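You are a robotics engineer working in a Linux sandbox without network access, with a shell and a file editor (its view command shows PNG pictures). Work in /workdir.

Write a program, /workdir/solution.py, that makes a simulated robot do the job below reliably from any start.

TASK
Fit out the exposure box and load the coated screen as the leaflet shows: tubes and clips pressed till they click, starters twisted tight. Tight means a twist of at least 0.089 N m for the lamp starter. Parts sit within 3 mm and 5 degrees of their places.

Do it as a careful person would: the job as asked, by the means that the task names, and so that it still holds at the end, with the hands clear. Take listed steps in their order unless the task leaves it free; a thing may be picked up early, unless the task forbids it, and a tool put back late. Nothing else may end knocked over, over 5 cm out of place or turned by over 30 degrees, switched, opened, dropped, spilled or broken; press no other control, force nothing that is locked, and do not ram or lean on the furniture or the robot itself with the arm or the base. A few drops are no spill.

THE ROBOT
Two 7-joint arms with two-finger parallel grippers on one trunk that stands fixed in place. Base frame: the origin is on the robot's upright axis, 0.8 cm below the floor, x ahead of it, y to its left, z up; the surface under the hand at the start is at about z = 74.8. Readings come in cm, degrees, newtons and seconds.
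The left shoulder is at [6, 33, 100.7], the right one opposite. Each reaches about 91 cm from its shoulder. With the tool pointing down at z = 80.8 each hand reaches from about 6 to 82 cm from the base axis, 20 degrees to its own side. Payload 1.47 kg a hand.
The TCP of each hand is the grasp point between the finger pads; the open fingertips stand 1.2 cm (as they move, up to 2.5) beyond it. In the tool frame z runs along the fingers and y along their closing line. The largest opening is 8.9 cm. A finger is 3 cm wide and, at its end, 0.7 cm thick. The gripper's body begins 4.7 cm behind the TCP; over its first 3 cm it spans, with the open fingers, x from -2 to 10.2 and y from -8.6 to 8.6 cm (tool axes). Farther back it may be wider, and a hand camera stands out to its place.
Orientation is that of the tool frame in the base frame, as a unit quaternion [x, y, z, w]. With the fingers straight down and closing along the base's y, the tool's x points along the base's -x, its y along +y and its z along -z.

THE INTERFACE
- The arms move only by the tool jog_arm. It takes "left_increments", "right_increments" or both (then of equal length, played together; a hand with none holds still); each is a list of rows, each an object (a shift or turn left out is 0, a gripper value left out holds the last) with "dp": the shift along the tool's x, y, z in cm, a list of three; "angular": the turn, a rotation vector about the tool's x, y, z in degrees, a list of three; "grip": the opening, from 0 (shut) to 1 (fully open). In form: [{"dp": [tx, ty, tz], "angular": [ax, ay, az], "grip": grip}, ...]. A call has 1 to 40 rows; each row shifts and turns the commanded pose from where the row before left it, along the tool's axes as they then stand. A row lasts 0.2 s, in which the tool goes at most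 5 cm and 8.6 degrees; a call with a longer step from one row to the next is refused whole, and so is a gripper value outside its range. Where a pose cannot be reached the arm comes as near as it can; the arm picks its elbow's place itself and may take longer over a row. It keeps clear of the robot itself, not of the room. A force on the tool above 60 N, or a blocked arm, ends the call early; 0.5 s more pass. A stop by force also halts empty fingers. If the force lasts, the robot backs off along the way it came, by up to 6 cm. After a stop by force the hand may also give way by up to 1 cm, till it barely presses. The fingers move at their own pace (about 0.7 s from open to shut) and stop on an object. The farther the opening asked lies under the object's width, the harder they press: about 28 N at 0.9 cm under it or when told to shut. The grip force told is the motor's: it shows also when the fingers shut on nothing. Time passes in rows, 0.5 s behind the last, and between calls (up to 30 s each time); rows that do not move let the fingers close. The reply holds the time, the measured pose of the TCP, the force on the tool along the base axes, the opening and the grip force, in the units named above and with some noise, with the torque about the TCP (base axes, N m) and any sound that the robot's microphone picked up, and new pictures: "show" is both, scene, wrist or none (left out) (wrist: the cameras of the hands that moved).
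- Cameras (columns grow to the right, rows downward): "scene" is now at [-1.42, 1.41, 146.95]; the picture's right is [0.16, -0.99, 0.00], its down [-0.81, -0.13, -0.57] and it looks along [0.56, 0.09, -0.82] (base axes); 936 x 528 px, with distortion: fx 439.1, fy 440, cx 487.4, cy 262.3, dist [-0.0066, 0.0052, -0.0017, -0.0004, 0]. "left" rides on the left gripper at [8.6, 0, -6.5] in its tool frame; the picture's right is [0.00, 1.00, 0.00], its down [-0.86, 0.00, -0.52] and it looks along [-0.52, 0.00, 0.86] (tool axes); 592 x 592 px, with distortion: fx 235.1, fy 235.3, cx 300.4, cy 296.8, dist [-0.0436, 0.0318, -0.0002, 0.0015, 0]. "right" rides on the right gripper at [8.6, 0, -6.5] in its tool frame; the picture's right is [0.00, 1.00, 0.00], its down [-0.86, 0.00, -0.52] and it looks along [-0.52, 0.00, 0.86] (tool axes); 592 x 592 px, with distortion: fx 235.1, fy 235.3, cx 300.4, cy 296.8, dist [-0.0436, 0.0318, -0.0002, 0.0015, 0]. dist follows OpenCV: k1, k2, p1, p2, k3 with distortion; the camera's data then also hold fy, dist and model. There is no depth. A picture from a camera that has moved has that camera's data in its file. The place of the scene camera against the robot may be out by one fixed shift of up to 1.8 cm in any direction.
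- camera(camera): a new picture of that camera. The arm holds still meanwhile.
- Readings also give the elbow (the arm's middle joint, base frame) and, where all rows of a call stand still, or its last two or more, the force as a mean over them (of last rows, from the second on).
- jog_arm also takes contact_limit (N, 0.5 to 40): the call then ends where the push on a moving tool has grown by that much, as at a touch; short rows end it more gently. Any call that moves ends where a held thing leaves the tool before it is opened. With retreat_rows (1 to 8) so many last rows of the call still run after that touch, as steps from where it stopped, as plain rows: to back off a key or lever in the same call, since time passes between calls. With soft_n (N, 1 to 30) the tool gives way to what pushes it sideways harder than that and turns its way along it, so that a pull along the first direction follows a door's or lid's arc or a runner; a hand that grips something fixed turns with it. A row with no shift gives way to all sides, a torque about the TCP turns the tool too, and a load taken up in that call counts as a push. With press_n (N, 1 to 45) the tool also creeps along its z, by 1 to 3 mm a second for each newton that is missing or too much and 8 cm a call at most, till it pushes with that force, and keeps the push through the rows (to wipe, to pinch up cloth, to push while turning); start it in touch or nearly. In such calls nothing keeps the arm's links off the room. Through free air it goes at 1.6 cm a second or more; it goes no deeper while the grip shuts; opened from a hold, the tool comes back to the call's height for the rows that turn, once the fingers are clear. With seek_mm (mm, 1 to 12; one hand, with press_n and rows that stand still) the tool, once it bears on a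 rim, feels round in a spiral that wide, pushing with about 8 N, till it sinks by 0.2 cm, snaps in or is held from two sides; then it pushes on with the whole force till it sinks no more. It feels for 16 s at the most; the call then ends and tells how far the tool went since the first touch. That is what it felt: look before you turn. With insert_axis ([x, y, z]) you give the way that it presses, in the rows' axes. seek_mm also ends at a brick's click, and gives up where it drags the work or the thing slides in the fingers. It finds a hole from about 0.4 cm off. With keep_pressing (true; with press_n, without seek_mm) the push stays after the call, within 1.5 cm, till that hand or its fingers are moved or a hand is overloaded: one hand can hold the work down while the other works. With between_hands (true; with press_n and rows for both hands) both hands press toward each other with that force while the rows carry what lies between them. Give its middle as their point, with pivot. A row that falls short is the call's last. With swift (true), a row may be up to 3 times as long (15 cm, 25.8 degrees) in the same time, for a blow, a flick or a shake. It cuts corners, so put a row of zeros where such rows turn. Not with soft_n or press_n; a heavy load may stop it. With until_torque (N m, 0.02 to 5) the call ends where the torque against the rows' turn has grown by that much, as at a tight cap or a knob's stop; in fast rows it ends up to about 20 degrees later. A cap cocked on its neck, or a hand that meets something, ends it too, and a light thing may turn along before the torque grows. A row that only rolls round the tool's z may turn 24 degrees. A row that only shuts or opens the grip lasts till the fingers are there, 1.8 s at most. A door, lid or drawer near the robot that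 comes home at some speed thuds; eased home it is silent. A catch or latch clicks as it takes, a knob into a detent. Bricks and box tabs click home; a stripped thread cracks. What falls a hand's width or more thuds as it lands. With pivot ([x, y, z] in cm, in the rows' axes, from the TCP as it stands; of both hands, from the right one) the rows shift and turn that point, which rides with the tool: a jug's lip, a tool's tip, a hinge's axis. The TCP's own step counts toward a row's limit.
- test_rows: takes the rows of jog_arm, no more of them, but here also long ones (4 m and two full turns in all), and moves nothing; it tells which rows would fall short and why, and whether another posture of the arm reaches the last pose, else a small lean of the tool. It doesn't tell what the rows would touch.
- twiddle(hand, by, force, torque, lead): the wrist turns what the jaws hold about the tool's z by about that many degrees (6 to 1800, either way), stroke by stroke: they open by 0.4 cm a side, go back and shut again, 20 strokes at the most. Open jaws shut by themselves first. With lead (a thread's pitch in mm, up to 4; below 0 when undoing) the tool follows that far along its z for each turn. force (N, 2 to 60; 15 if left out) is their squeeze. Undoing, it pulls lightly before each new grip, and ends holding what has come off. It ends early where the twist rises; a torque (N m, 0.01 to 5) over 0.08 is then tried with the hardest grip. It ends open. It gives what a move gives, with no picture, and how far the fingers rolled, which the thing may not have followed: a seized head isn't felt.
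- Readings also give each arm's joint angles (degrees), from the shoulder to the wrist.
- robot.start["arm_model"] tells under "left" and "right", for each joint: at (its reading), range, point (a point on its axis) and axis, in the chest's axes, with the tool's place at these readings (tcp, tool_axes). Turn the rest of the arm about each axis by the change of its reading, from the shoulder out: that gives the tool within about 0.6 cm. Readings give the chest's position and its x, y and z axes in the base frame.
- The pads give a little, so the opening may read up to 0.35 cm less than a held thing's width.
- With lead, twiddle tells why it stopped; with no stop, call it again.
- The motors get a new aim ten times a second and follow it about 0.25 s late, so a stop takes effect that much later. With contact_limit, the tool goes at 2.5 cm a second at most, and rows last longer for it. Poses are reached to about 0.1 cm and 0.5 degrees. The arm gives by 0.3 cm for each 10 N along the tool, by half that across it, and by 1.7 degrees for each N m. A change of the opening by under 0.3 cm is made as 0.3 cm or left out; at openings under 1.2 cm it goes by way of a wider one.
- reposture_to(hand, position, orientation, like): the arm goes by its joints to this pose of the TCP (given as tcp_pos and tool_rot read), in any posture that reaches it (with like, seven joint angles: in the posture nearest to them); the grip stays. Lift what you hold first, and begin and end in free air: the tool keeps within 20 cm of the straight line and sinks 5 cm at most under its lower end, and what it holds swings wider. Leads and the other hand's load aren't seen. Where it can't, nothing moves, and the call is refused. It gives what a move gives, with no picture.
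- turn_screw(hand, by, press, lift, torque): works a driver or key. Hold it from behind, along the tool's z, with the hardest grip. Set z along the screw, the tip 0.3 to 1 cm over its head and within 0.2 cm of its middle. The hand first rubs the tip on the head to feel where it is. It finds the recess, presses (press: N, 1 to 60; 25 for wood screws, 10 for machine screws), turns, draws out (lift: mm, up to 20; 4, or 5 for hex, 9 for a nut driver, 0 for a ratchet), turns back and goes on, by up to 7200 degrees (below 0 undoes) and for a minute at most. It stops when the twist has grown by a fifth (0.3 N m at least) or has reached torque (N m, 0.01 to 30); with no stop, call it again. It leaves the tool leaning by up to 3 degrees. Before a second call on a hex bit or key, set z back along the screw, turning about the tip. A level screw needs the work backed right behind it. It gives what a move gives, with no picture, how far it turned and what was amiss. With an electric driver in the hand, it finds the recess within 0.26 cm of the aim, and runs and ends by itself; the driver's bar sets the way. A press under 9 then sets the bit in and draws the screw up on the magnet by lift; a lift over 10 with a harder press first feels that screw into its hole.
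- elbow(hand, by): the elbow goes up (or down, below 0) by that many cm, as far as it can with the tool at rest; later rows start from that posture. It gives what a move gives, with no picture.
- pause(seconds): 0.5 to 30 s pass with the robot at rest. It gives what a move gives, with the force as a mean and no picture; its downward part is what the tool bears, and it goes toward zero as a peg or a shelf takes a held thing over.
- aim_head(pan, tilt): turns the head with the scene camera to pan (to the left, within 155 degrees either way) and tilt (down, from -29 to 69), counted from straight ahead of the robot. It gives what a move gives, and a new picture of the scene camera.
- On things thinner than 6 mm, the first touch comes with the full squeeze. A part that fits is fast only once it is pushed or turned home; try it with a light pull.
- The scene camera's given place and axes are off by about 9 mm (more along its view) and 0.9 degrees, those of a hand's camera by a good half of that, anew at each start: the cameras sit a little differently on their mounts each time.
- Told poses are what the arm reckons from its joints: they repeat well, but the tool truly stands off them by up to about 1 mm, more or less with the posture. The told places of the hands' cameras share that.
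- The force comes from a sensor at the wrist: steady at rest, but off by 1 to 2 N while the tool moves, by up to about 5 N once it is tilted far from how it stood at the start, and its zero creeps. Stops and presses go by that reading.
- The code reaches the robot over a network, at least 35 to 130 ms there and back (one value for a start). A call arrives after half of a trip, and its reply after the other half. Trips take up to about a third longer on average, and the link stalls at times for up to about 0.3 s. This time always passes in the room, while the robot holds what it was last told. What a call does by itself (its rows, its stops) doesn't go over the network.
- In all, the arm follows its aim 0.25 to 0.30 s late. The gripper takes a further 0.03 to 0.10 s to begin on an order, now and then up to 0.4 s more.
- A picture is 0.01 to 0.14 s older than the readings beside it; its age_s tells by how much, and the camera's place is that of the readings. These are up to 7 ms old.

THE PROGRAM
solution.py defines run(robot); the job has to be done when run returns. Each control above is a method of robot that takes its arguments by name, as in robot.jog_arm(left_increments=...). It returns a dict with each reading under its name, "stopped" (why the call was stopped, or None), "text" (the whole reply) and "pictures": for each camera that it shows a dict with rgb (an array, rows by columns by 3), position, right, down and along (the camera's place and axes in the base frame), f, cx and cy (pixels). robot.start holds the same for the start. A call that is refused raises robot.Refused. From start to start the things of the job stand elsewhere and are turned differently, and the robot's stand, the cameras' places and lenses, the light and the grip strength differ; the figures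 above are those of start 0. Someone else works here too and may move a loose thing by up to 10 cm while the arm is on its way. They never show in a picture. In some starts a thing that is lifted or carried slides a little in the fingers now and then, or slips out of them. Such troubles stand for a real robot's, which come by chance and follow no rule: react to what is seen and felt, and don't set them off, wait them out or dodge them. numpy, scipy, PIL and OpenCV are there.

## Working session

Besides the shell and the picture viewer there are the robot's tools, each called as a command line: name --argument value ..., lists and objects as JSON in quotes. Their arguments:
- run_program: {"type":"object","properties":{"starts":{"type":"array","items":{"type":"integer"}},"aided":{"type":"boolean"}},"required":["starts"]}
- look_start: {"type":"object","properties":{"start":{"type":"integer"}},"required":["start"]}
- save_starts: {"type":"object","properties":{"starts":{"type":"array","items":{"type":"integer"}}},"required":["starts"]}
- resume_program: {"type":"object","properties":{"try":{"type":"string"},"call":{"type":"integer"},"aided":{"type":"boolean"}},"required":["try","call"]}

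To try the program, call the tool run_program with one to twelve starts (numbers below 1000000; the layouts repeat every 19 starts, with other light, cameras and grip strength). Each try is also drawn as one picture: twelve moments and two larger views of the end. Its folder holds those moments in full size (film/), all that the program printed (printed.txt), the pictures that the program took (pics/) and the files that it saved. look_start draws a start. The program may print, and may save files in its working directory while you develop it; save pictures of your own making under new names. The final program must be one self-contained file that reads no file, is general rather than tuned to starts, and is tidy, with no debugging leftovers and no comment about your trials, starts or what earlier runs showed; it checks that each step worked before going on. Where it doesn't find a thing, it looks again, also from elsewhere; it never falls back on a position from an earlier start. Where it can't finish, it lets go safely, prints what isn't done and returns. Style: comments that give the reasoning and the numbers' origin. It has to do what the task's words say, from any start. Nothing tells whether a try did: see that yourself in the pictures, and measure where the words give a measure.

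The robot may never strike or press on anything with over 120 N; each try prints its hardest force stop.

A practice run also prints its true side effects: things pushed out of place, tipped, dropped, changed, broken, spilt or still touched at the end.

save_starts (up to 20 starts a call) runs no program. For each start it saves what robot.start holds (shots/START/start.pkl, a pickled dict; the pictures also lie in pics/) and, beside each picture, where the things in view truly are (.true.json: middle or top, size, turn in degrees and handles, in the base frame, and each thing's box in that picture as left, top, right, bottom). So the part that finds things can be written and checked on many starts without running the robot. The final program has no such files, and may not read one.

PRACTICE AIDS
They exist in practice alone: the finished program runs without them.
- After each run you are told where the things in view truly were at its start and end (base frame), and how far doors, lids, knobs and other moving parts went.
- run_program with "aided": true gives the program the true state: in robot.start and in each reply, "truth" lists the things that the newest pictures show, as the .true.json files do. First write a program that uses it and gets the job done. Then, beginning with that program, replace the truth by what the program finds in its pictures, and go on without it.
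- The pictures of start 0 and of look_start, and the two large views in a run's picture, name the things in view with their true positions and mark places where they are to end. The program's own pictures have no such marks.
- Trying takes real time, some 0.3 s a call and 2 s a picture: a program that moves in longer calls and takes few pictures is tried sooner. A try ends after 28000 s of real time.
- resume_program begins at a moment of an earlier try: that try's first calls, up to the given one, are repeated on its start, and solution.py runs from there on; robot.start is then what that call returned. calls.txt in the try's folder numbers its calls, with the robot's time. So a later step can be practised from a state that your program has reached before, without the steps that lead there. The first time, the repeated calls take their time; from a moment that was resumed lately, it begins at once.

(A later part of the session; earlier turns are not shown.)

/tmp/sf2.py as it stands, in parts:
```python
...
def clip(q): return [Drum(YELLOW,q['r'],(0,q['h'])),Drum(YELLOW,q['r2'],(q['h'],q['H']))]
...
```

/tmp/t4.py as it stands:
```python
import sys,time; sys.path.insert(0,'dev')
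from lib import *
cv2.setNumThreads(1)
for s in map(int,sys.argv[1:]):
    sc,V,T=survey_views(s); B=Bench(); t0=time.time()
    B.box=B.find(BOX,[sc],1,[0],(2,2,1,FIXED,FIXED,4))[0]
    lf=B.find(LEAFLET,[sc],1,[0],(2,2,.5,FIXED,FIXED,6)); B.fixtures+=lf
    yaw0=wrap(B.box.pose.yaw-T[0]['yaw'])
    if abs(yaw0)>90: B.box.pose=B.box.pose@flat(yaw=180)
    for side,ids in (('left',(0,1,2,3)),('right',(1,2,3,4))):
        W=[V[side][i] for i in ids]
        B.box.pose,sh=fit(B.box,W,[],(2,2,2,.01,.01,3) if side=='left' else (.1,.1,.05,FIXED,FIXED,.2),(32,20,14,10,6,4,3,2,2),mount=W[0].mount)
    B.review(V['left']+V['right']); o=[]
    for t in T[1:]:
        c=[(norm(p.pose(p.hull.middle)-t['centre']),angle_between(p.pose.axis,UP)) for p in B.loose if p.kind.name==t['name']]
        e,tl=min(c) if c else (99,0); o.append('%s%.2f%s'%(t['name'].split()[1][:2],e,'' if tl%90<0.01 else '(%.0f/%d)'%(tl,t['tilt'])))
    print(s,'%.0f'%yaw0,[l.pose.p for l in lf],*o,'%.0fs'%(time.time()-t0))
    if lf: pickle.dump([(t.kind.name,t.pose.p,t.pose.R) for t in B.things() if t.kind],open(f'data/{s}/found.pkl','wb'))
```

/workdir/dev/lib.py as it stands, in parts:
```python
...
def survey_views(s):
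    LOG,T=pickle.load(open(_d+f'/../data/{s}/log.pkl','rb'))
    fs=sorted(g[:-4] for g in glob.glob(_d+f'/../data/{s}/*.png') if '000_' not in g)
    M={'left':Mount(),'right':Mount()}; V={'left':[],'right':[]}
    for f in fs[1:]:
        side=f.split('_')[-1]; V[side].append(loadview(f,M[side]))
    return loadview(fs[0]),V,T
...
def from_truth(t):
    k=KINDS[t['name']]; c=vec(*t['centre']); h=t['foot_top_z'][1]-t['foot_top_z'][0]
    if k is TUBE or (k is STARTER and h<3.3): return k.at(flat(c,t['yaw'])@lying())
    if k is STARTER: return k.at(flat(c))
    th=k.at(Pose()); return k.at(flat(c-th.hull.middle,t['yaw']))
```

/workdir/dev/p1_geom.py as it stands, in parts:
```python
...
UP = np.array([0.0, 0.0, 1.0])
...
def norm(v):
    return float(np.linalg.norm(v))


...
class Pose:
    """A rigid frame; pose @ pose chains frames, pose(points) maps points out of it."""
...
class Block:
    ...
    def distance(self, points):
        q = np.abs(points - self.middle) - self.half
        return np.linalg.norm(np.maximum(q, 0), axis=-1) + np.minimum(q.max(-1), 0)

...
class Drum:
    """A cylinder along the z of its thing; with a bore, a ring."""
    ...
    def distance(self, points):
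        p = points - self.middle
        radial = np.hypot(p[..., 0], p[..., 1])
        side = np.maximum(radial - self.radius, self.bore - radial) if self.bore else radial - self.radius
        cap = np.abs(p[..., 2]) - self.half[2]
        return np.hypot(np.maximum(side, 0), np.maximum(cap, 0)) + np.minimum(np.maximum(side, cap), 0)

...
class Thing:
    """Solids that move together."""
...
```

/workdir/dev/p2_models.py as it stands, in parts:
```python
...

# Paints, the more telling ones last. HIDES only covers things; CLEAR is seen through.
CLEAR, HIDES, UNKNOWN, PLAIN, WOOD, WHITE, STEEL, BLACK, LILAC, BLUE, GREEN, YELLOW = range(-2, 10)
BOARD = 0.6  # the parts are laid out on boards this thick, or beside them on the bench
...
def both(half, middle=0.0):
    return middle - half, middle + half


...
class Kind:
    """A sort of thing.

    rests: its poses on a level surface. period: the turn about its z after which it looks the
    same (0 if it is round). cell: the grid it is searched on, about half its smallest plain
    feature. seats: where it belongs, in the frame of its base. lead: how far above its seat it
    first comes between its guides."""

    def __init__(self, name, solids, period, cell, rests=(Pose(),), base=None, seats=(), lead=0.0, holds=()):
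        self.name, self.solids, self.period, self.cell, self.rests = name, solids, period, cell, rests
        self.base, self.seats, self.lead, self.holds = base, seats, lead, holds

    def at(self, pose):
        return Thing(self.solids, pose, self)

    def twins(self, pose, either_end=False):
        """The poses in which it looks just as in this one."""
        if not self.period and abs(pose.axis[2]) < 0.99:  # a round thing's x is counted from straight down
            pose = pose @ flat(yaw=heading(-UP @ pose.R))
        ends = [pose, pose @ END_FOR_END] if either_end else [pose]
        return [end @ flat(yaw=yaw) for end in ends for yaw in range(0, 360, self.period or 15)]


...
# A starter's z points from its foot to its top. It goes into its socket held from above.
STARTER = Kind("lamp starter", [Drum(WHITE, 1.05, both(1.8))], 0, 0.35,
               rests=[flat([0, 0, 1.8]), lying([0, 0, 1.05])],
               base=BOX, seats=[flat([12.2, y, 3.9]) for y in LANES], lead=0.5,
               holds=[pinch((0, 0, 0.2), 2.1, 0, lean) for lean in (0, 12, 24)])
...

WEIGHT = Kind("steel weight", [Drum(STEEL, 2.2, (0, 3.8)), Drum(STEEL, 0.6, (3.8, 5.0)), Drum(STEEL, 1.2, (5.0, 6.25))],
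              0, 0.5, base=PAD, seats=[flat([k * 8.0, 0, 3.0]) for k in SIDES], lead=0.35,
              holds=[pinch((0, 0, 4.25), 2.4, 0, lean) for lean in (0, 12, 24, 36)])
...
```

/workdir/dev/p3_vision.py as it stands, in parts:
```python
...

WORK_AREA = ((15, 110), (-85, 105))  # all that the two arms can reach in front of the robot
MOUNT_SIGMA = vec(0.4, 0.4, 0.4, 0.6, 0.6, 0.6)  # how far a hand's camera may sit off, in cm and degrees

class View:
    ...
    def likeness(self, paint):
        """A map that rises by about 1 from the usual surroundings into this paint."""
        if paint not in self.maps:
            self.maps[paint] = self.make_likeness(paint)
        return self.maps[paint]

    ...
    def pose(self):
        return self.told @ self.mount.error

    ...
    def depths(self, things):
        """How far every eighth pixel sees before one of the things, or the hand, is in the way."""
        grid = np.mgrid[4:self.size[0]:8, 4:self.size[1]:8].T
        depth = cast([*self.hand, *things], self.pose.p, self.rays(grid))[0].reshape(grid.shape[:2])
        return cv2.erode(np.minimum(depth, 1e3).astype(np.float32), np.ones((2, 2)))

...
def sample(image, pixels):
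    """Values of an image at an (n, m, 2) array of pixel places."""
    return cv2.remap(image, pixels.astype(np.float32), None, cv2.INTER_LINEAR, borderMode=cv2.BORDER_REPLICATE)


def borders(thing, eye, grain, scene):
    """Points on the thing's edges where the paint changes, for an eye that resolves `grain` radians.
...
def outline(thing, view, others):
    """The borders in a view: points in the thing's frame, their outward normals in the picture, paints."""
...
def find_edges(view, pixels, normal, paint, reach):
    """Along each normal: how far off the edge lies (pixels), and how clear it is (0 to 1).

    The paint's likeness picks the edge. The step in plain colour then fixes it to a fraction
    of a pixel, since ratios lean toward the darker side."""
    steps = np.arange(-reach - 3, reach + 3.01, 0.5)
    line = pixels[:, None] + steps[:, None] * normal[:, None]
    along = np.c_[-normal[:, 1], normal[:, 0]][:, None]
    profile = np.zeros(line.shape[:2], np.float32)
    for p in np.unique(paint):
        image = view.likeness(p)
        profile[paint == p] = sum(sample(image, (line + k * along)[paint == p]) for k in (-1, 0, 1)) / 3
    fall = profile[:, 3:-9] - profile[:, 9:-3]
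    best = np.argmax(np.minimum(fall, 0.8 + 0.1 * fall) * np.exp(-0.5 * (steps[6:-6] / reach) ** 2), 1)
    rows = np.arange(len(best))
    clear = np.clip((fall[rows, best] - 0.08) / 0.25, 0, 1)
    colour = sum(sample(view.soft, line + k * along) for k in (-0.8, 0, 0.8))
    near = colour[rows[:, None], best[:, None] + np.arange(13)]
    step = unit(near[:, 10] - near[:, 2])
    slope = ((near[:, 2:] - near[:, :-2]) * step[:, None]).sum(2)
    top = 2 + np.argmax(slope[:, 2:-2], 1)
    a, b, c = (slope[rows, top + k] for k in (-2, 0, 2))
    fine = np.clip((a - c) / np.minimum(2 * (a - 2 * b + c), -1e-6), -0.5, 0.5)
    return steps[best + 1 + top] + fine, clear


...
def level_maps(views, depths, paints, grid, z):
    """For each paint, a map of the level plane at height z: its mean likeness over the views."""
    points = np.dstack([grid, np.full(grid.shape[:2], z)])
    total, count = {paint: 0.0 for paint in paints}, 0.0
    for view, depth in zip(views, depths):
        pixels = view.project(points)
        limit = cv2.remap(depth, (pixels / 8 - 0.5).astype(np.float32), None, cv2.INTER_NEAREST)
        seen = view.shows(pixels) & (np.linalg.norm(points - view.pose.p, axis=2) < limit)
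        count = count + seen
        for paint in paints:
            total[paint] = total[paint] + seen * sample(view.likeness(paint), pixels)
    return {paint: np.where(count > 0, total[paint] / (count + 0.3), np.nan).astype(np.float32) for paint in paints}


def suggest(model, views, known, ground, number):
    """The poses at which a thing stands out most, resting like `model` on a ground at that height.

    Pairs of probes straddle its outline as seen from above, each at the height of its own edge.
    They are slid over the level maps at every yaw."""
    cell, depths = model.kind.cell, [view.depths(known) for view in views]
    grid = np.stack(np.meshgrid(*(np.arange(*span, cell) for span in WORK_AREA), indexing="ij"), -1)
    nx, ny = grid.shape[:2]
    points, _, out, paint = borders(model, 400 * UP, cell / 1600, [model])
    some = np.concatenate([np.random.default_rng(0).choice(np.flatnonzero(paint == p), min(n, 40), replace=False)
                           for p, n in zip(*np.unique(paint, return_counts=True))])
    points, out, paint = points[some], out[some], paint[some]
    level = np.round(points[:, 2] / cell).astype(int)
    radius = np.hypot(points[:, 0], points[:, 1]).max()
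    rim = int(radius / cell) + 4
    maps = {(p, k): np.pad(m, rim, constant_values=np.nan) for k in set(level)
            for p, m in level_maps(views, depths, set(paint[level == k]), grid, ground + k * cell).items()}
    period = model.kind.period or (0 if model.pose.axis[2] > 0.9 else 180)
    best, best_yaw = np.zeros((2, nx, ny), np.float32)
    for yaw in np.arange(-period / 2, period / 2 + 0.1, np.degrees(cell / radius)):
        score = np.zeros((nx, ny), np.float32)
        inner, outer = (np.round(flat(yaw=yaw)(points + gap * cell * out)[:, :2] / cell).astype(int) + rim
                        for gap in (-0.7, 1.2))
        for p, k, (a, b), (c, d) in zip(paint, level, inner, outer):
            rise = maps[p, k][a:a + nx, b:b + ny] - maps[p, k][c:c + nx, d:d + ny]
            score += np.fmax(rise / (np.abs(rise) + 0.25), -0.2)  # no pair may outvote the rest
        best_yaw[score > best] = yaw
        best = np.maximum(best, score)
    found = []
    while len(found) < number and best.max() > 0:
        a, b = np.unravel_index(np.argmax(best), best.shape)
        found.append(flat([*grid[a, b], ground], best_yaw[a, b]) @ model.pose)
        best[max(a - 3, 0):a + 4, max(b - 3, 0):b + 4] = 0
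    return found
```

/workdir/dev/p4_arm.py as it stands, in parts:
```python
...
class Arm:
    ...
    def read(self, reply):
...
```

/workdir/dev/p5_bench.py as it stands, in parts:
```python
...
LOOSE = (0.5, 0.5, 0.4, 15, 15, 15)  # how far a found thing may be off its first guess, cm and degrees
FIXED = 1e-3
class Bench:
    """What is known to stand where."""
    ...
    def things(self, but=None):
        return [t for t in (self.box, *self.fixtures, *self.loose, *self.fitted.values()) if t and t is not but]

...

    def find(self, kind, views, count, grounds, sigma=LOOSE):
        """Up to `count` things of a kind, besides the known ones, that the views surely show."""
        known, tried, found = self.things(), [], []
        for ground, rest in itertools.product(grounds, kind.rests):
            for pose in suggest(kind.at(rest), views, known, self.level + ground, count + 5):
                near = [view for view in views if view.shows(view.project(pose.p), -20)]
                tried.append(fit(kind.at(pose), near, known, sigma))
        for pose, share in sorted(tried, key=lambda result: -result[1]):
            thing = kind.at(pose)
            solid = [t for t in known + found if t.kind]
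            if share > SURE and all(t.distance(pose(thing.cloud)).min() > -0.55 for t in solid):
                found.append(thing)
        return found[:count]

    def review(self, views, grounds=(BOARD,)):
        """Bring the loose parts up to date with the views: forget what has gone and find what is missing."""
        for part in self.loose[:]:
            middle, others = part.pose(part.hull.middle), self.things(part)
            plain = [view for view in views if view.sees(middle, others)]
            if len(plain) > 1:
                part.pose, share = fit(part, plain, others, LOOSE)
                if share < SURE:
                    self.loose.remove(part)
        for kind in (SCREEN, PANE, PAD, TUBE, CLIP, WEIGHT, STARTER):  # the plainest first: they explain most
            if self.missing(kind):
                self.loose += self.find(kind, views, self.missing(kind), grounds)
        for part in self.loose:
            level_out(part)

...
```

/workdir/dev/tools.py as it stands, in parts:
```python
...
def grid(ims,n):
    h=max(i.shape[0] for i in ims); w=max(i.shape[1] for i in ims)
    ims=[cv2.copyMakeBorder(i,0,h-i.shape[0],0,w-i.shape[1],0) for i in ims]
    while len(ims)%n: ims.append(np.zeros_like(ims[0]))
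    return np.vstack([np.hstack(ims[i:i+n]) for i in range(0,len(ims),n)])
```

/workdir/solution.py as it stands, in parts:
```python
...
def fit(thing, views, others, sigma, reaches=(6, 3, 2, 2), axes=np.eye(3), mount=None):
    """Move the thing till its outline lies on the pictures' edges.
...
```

View /workdir/tmp/a.png

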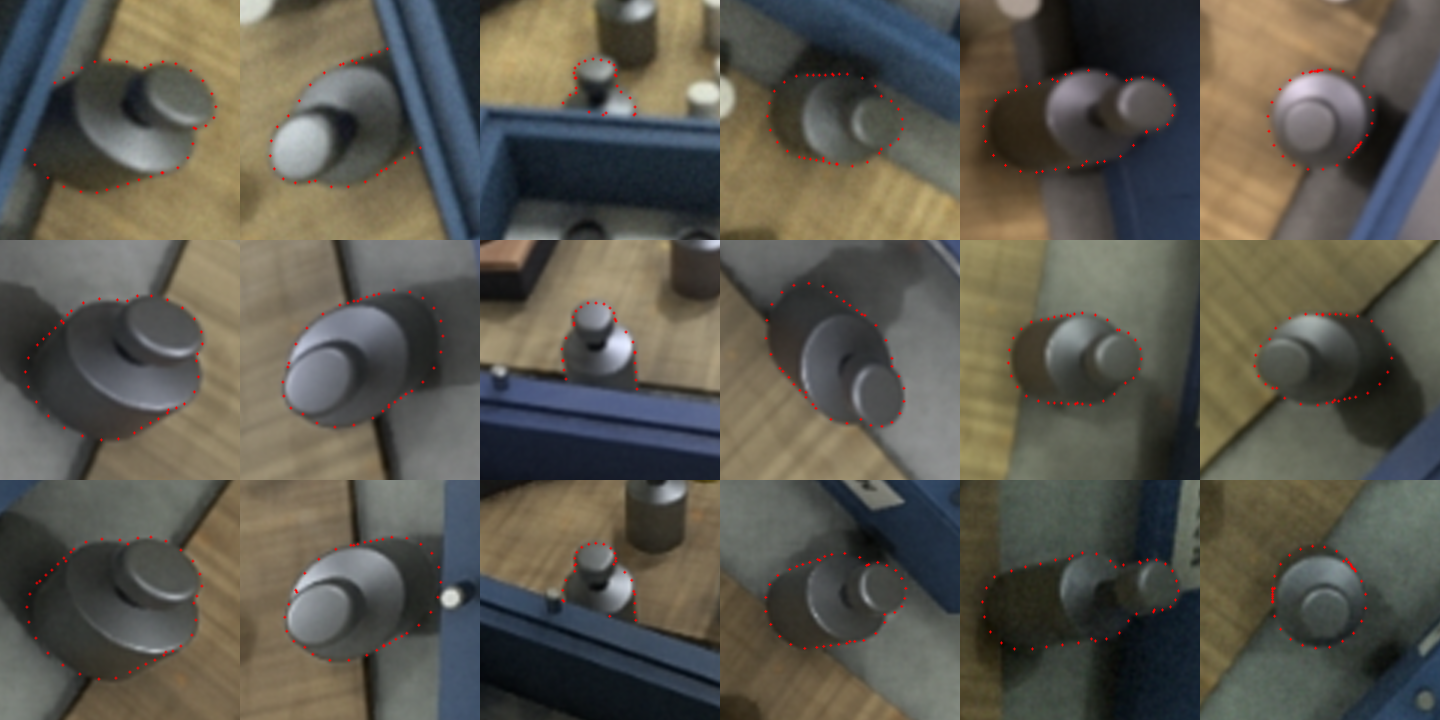

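```bash
cd /workdir/dev; python3 - <<'E'
s=open('p2_models.py').read()
s=s.replace('''# Paints, the more telling ones last. HIDES only covers things; CLEAR is seen through.
CLEAR, HIDES, UNKNOWN, PLAIN, WOOD, WHITE, STEEL, BLACK, LILAC, BLUE, GREEN, YELLOW = range(-2, 10)''','''# Paints, the more telling ones last. HIDES only covers things and CLEAR is seen through.
# SHINY may look lighter or darker than what is behind it.
CLEAR, HIDES, UNKNOWN, PLAIN, WOOD, WHITE, SHINY, STEEL, BLACK, LILAC, BLUE, GREEN, YELLOW = range(-2, 11)''')
s=s.replace('''lead=0.0, holds=()):''','''lead=0.0, holds=(),
                 sought=None):''').replace('''        self.base, self.seats, self.lead, self.holds = base, seats, lead, holds
''','''        self.base, self.seats, self.lead, self.holds, self.sought = base, seats, lead, holds, sought or solids
''').replace('''    first comes between its guides."""''','''    first comes between its guides. sought: what the search looks for, if not all of it."""''')
s=s.replace('''[Drum(STEEL, 2.2, (0, 3.8)), Drum(STEEL, 0.6, (3.8, 5.0)), Drum(STEEL, 1.2, (5.0, 6.25))],
              0, 0.5, base''','''[Drum(STEEL, 2.2, (0, 3.7)), Drum(SHINY, 2.17, (3.7, 3.8)), Drum(STEEL, 0.6, (3.8, 5.0)),
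                               Drum(STEEL, 1.2, (5.0, 6.15)), Drum(SHINY, 1.15, (6.15, 6.25))], 0, 0.5,
              sought=[Drum(STEEL, 2.2, (0, 1.0))],  # its top is as grey as the bench, but its side is dark
              base''')
s=s.replace('''[Drum(WHITE, 1.05, both(1.8))], 0, 0.35,''','''[Drum(SHINY, 1.05, both(1.8))], 0, 0.35, sought=[Drum(WHITE, 1.05, both(1.8))],''')
open('p2_models.py','w').write(s)
s=open('p3_vision.py').read()
s=s.replace('''    profile = np.zeros(line.shape[:2], np.float32)
    for p in np.unique(paint):
        image = view.likeness(p)
        profile[paint == p] = sum(sample(image, (line + k * along)[paint == p]) for k in (-1, 0, 1)) / 3
    fall = profile[:, 3:-9] - profile[:, 9:-3]
''','''    fall = np.zeros((len(pixels), len(steps) - 12))
    for p in np.unique(paint):
        for look in (WHITE, STEEL) if p == SHINY else (p,):
            profile = sum(sample(view.likeness(look), (line + k * along)[paint == p]) for k in (-1, 0, 1)) / 3
            fall[paint == p] = np.maximum(fall[paint == p], profile[:, 3:-9] - profile[:, 9:-3])
''')
s=s.replace("def suggest(model, views, known, ground, number):","def suggest(model, views, known, ground, area, number):").replace("for span in WORK_AREA","for span in area").replace("WORK_AREA = ((15, 110), (-85, 105))  # all that the two arms can reach in front of the robot\n","")
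open('p3_vision.py','w').write(s)
s=open('p5_bench.py').read()
s=s.replace("SURE = ","WORK_AREA = ((15, 110), (-85, 105))  # all that the two arms can reach in front of the robot\nSURE = ",1)
s=s.replace("grounds, sigma=LOOSE):","grounds, sigma=LOOSE, area=WORK_AREA):").replace("suggest(kind.at(rest), views, known, self.level + ground, count + 5)","suggest(Thing(kind.sought, rest, kind), views, known, self.level + ground, area, count + 5)")
s=s.replace("        return found[:count]","        self.tried = tried  #DEV\n        return found[:count]")
open('p5_bench.py','w').write(s)
s=open('/tmp/t4.py').read()
s=s.replace("(2,2,.5,FIXED,FIXED,6))","(2,2,.5,FIXED,FIXED,6),((B.box.pose.p[0]+10,110),both(45,B.box.pose.p[1])))")
s=s.replace("    B.review(","""    of=B.find; M=[]
    def find(kind,*a,**k):
        r=of(kind,*a,**k); mid=kind.at(Pose()).hull.middle; tr=[t['centre'] for t in T if t['name']==kind.name]
        good=[max([sh for p,sh in B.tried if norm(p(mid)-c)<.6],default=0) for c in tr]; bad=[sh for p,sh in B.tried if min(norm(p(mid)-c) for c in tr)>2*kind.at(Pose()).hull.half.max()]
        M.append('%d/%d'%(100*min(good),100*max(bad,default=0))); return r
    B.find=find
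    B.review(""").replace("*o,'%.0fs'%(time.time()-t0))","*[x for x in o if float(x[2:6])>.25],*M)")
open('/tmp/t4.py','w').write(s)
E
cd ..; export OMP_NUM_THREADS=1 OPENBLAS_NUM_THREADS=1; python3 /tmp/t4.py 20 23 29 30 31 > /tmp/o1 2>&1 & python3 /tmp/t4.py 32 33 34 35 36 > /tmp/o2 2>&1; wait; cat /tmp/o1 /tmp/o2
```

```text
20 -0 [array([78.62, 20.14, 74.94])] 85/0 80/32 77/0 85/0 79/0 57/18 69/32
23 1 [array([91.36, -1.81, 75.42])] we0.26 cl0.29 74/0 89/19 79/0 75/0 74/0 63/15 72/30
29 -0 [array([81.35, 23.07, 74.53])] 66/16 84/24 68/0 78/0 76/0 58/13 65/47
30 1 [array([76.03, 40.51, 76.48])] we11.30 62/0 74/21 67/0 69/0 71/0 0/13 64/44
31 0 [array([81.38, -4.71, 77.19])] 80/7 87/17 78/0 70/0 77/0 57/15 73/38
32 -0 [array([88.3 ,  1.18, 73.41])] we12.44(4/0) we0.31(4/0) 82/0 85/20 75/0 79/0 73/0 0/23 65/48
33 -0 [array([86.93, 36.01, 75.4 ])] 77/0 82/25 60/0 70/0 72/0 56/13 76/28
34 -0 [array([82.76, 11.  , 74.96])] we13.81(9/0) 71/0 89/30 74/0 58/0 76/0 0/16 70/45
35 1 [array([73.21, 31.9 , 74.23])] we11.27 66/0 82/9 69/15 83/0 78/0 0/15 79/46
36 -0 [array([76.02, 24.95, 76.35])] 74/0 88/8 80/0 70/0 79/42 60/14 68/42
```

```bash
cd /workdir; cat > /tmp/t5.py <<'E'
import sys,time; sys.path.insert(0,'dev')
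from lib import *
ims=[]
for s in (30,32,34,35):
    sc,V,T=survey_views(s); B=Bench(); B.box=from_truth(T[0])
    for side,ids in (('left',(0,1,2,3)),('right',(1,2,3,4))):
        W=[V[side][i] for i in ids]
        B.box.pose,sh=fit(B.box,W,[],(2,2,2,.01,.01,3) if side=='left' else (.1,.1,.05,FIXED,FIXED,.2),(32,20,14,10,6,4,3,2,2),mount=W[0].mount)
    w=from_truth(T[4]); W=V['left']+V['right']; D=[v.depths([B.box]) for v in W]; c=w.pose.p
    g=np.stack(np.meshgrid(np.arange(c[0]-12,c[0]+12,.4),np.arange(c[1]-16,c[1]+8,.4),indexing='ij'),-1)[:60,:60]
    for z,p in ((1.3,STEEL),(1.3,BLACK),(4.1,STEEL),(4.1,BLACK),(4.1,WHITE),(6.5,WHITE)):
        m=level_maps(W,D,[p],g,B.level+z)[p]; ims.append(cv2.cvtColor(cv2.resize(np.clip(np.nan_to_num(m)*70+110,0,255).astype(np.uint8),None,fx=3,fy=3,interpolation=cv2.INTER_NEAREST),cv2.COLOR_GRAY2BGR))
cv2.imwrite('tmp/a.png',grid(ims,6))
E
python3 /tmp/t5.py
```

```text
(no output)
```

View /workdir/tmp/a.png

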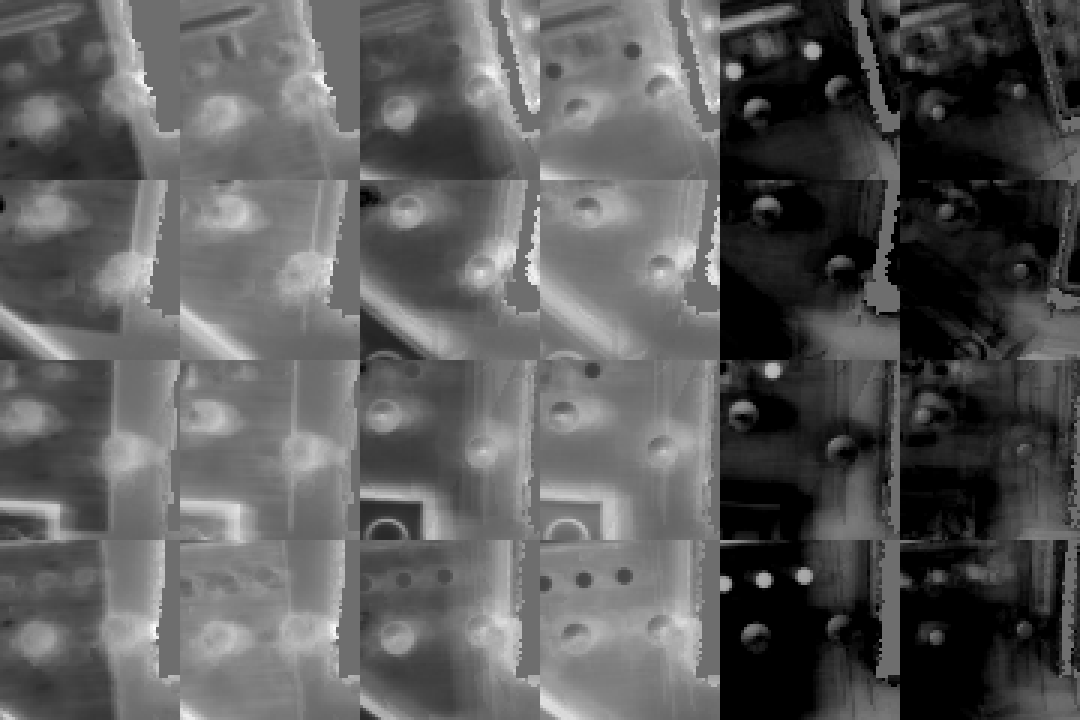

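```bash
cd /workdir/dev; python3 - <<'E'
s=open('p2_models.py').read()
s=s.replace('''              sought=[Drum(STEEL, 2.2, (0, 1.0))],  # its top is as grey as the bench, but its side is dark
''','''              # It is about as grey as the bench; what stands out is light tops over a dark side.
              sought=[Drum(STEEL, 2.5, (0, 1.0)), Drum(WHITE, 2.2, (3.7, 3.8)), Drum(WHITE, 1.15, (6.15, 6.25))],
''').replace("Drum(SHINY, 1.15, (6.15, 6.25))], 0, 0.5,","Drum(SHINY, 1.15, (6.15, 6.25))], 0, 0.45,")
s=s.replace('''self.base, self.seats, self.lead, self.holds, self.sought = base, seats, lead, holds, sought or solids
''','''self.base, self.seats, self.lead, self.holds = base, seats, lead, holds
        self.sought = [[solid] for solid in sought] or [solids]
''').replace("sought=None):","sought=()):").replace("sought: what the search looks for, if not all of it.","sought: shapes for the search to look for instead of its outline.")
open('p2_models.py','w').write(s)
s=open('p3_vision.py').read()
s=s.replace('''def suggest(model, views, known, ground, area, number):
    """The poses at which a thing stands out most, resting like `model` on a ground at that height.''','''def suggest(kind, rest, views, known, ground, area, number):
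    """The poses in an area at which such a thing stands out most, resting so on a ground at that height.''')
s=s.replace("model.kind.","kind.").replace("model.pose","rest")
s=s.replace("    points, _, out, paint = borders(model, 400 * UP, cell / 1600, [model])\n","""    shapes = [Thing(solids, rest) for solids in kind.sought]
    points, _, out, paint = map(np.concatenate, zip(*(borders(s, 400 * UP, cell / 1600, [s]) for s in shapes)))
""")
s=s.replace('''its mean likeness over the views."""''','''its mean likeness over the views.

    Also tells how many views see each place."""''').replace('''    return {paint: np.where(count > 0, total[paint] / (count + 0.3), np.nan).astype(np.float32) for paint in paints}''','''    return {paint: (total[paint] / np.where(count, count, np.nan)).astype(np.float32) for paint in paints}, count''')
s=s.replace('''    maps = {(p, k): np.pad(m, rim, constant_values=np.nan) for k in set(level)
            for p, m in level_maps(views, depths, set(paint[level == k]), grid, ground + k * cell).items()}
''','''    maps = {}
    for k in set(level):
        means, count = level_maps(views, depths, set(paint[level == k]), grid, ground + k * cell)
        maps.update({(p, k): np.pad(mean, rim, constant_values=np.nan) for p, mean in means.items()})
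''').replace('''    found = []
    while len(found)''','''    best *= count / (count + 2)  # what few views see is more often chance
    found = []
    while len(found)''')
open('p3_vision.py','w').write(s)
s=open('p5_bench.py').read()
s=s.replace("suggest(Thing(kind.sought, rest, kind), views","suggest(kind, rest, views").replace("grounds=(BOARD,)","grounds=(0.7 * BOARD,)")
open('p5_bench.py','w').write(s)
s=open('/tmp/t4.py').read()
s=s.replace("        M.append(","        if kind is STARTER: M.extend('%s%.2f'%((p.p-B.box.pose.p).round(0),sh)+min(B.things(),key=lambda t:t.distance(p.p[None])[0]).kind.name[-4:]+'%.1f'%min(t.distance(p(kind.at(p).cloud)).min() for t in B.things()) for p,sh in B.tried if sh>.4 and min(norm(p(mid)-c) for c in tr)>3.6)\n        M.append(")
open('/tmp/t4.py','w').write(s)
E
cd ..; export OMP_NUM_THREADS=1 OPENBLAS_NUM_THREADS=1; python3 /tmp/t4.py 20 23 29 30 31 > /tmp/o1 2>&1 & python3 /tmp/t4.py 32 33 34 35 36 > /tmp/o2 2>&1; wait; cat /tmp/o1 /tmp/o2 | sed 's/\[array[^)]*)\]/L/'
```

```text
20 -0 L 85/0 80/9 77/0 85/0 80/0 58/12 [-10. -36.   2.]0.40tube-0.4 64/40
23 1 L 72/0 89/16 78/13 77/0 75/0 63/14 71/27
29 -0 L 65/19 84/25 69/0 77/0 77/14 58/15 66/34
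30 1 L 62/15 74/21 67/0 69/0 71/0 53/17 [-3. 22.  1.]0.41pane0.1 64/40
31 0 L 80/15 87/18 78/0 69/0 75/0 57/17 72/37
32 -0 L 80/0 84/25 75/0 80/0 72/0 64/14 65/30
33 -0 L 79/14 82/25 59/0 71/0 72/0 56/14 76/30
34 -0 L 71/0 89/30 74/0 58/0 73/0 61/15 70/32
35 1 L 66/14 82/11 71/14 84/0 77/0 60/18 79/38
36 -0 L 75/0 87/12 81/0 70/0 78/0 61/15 69/31
```

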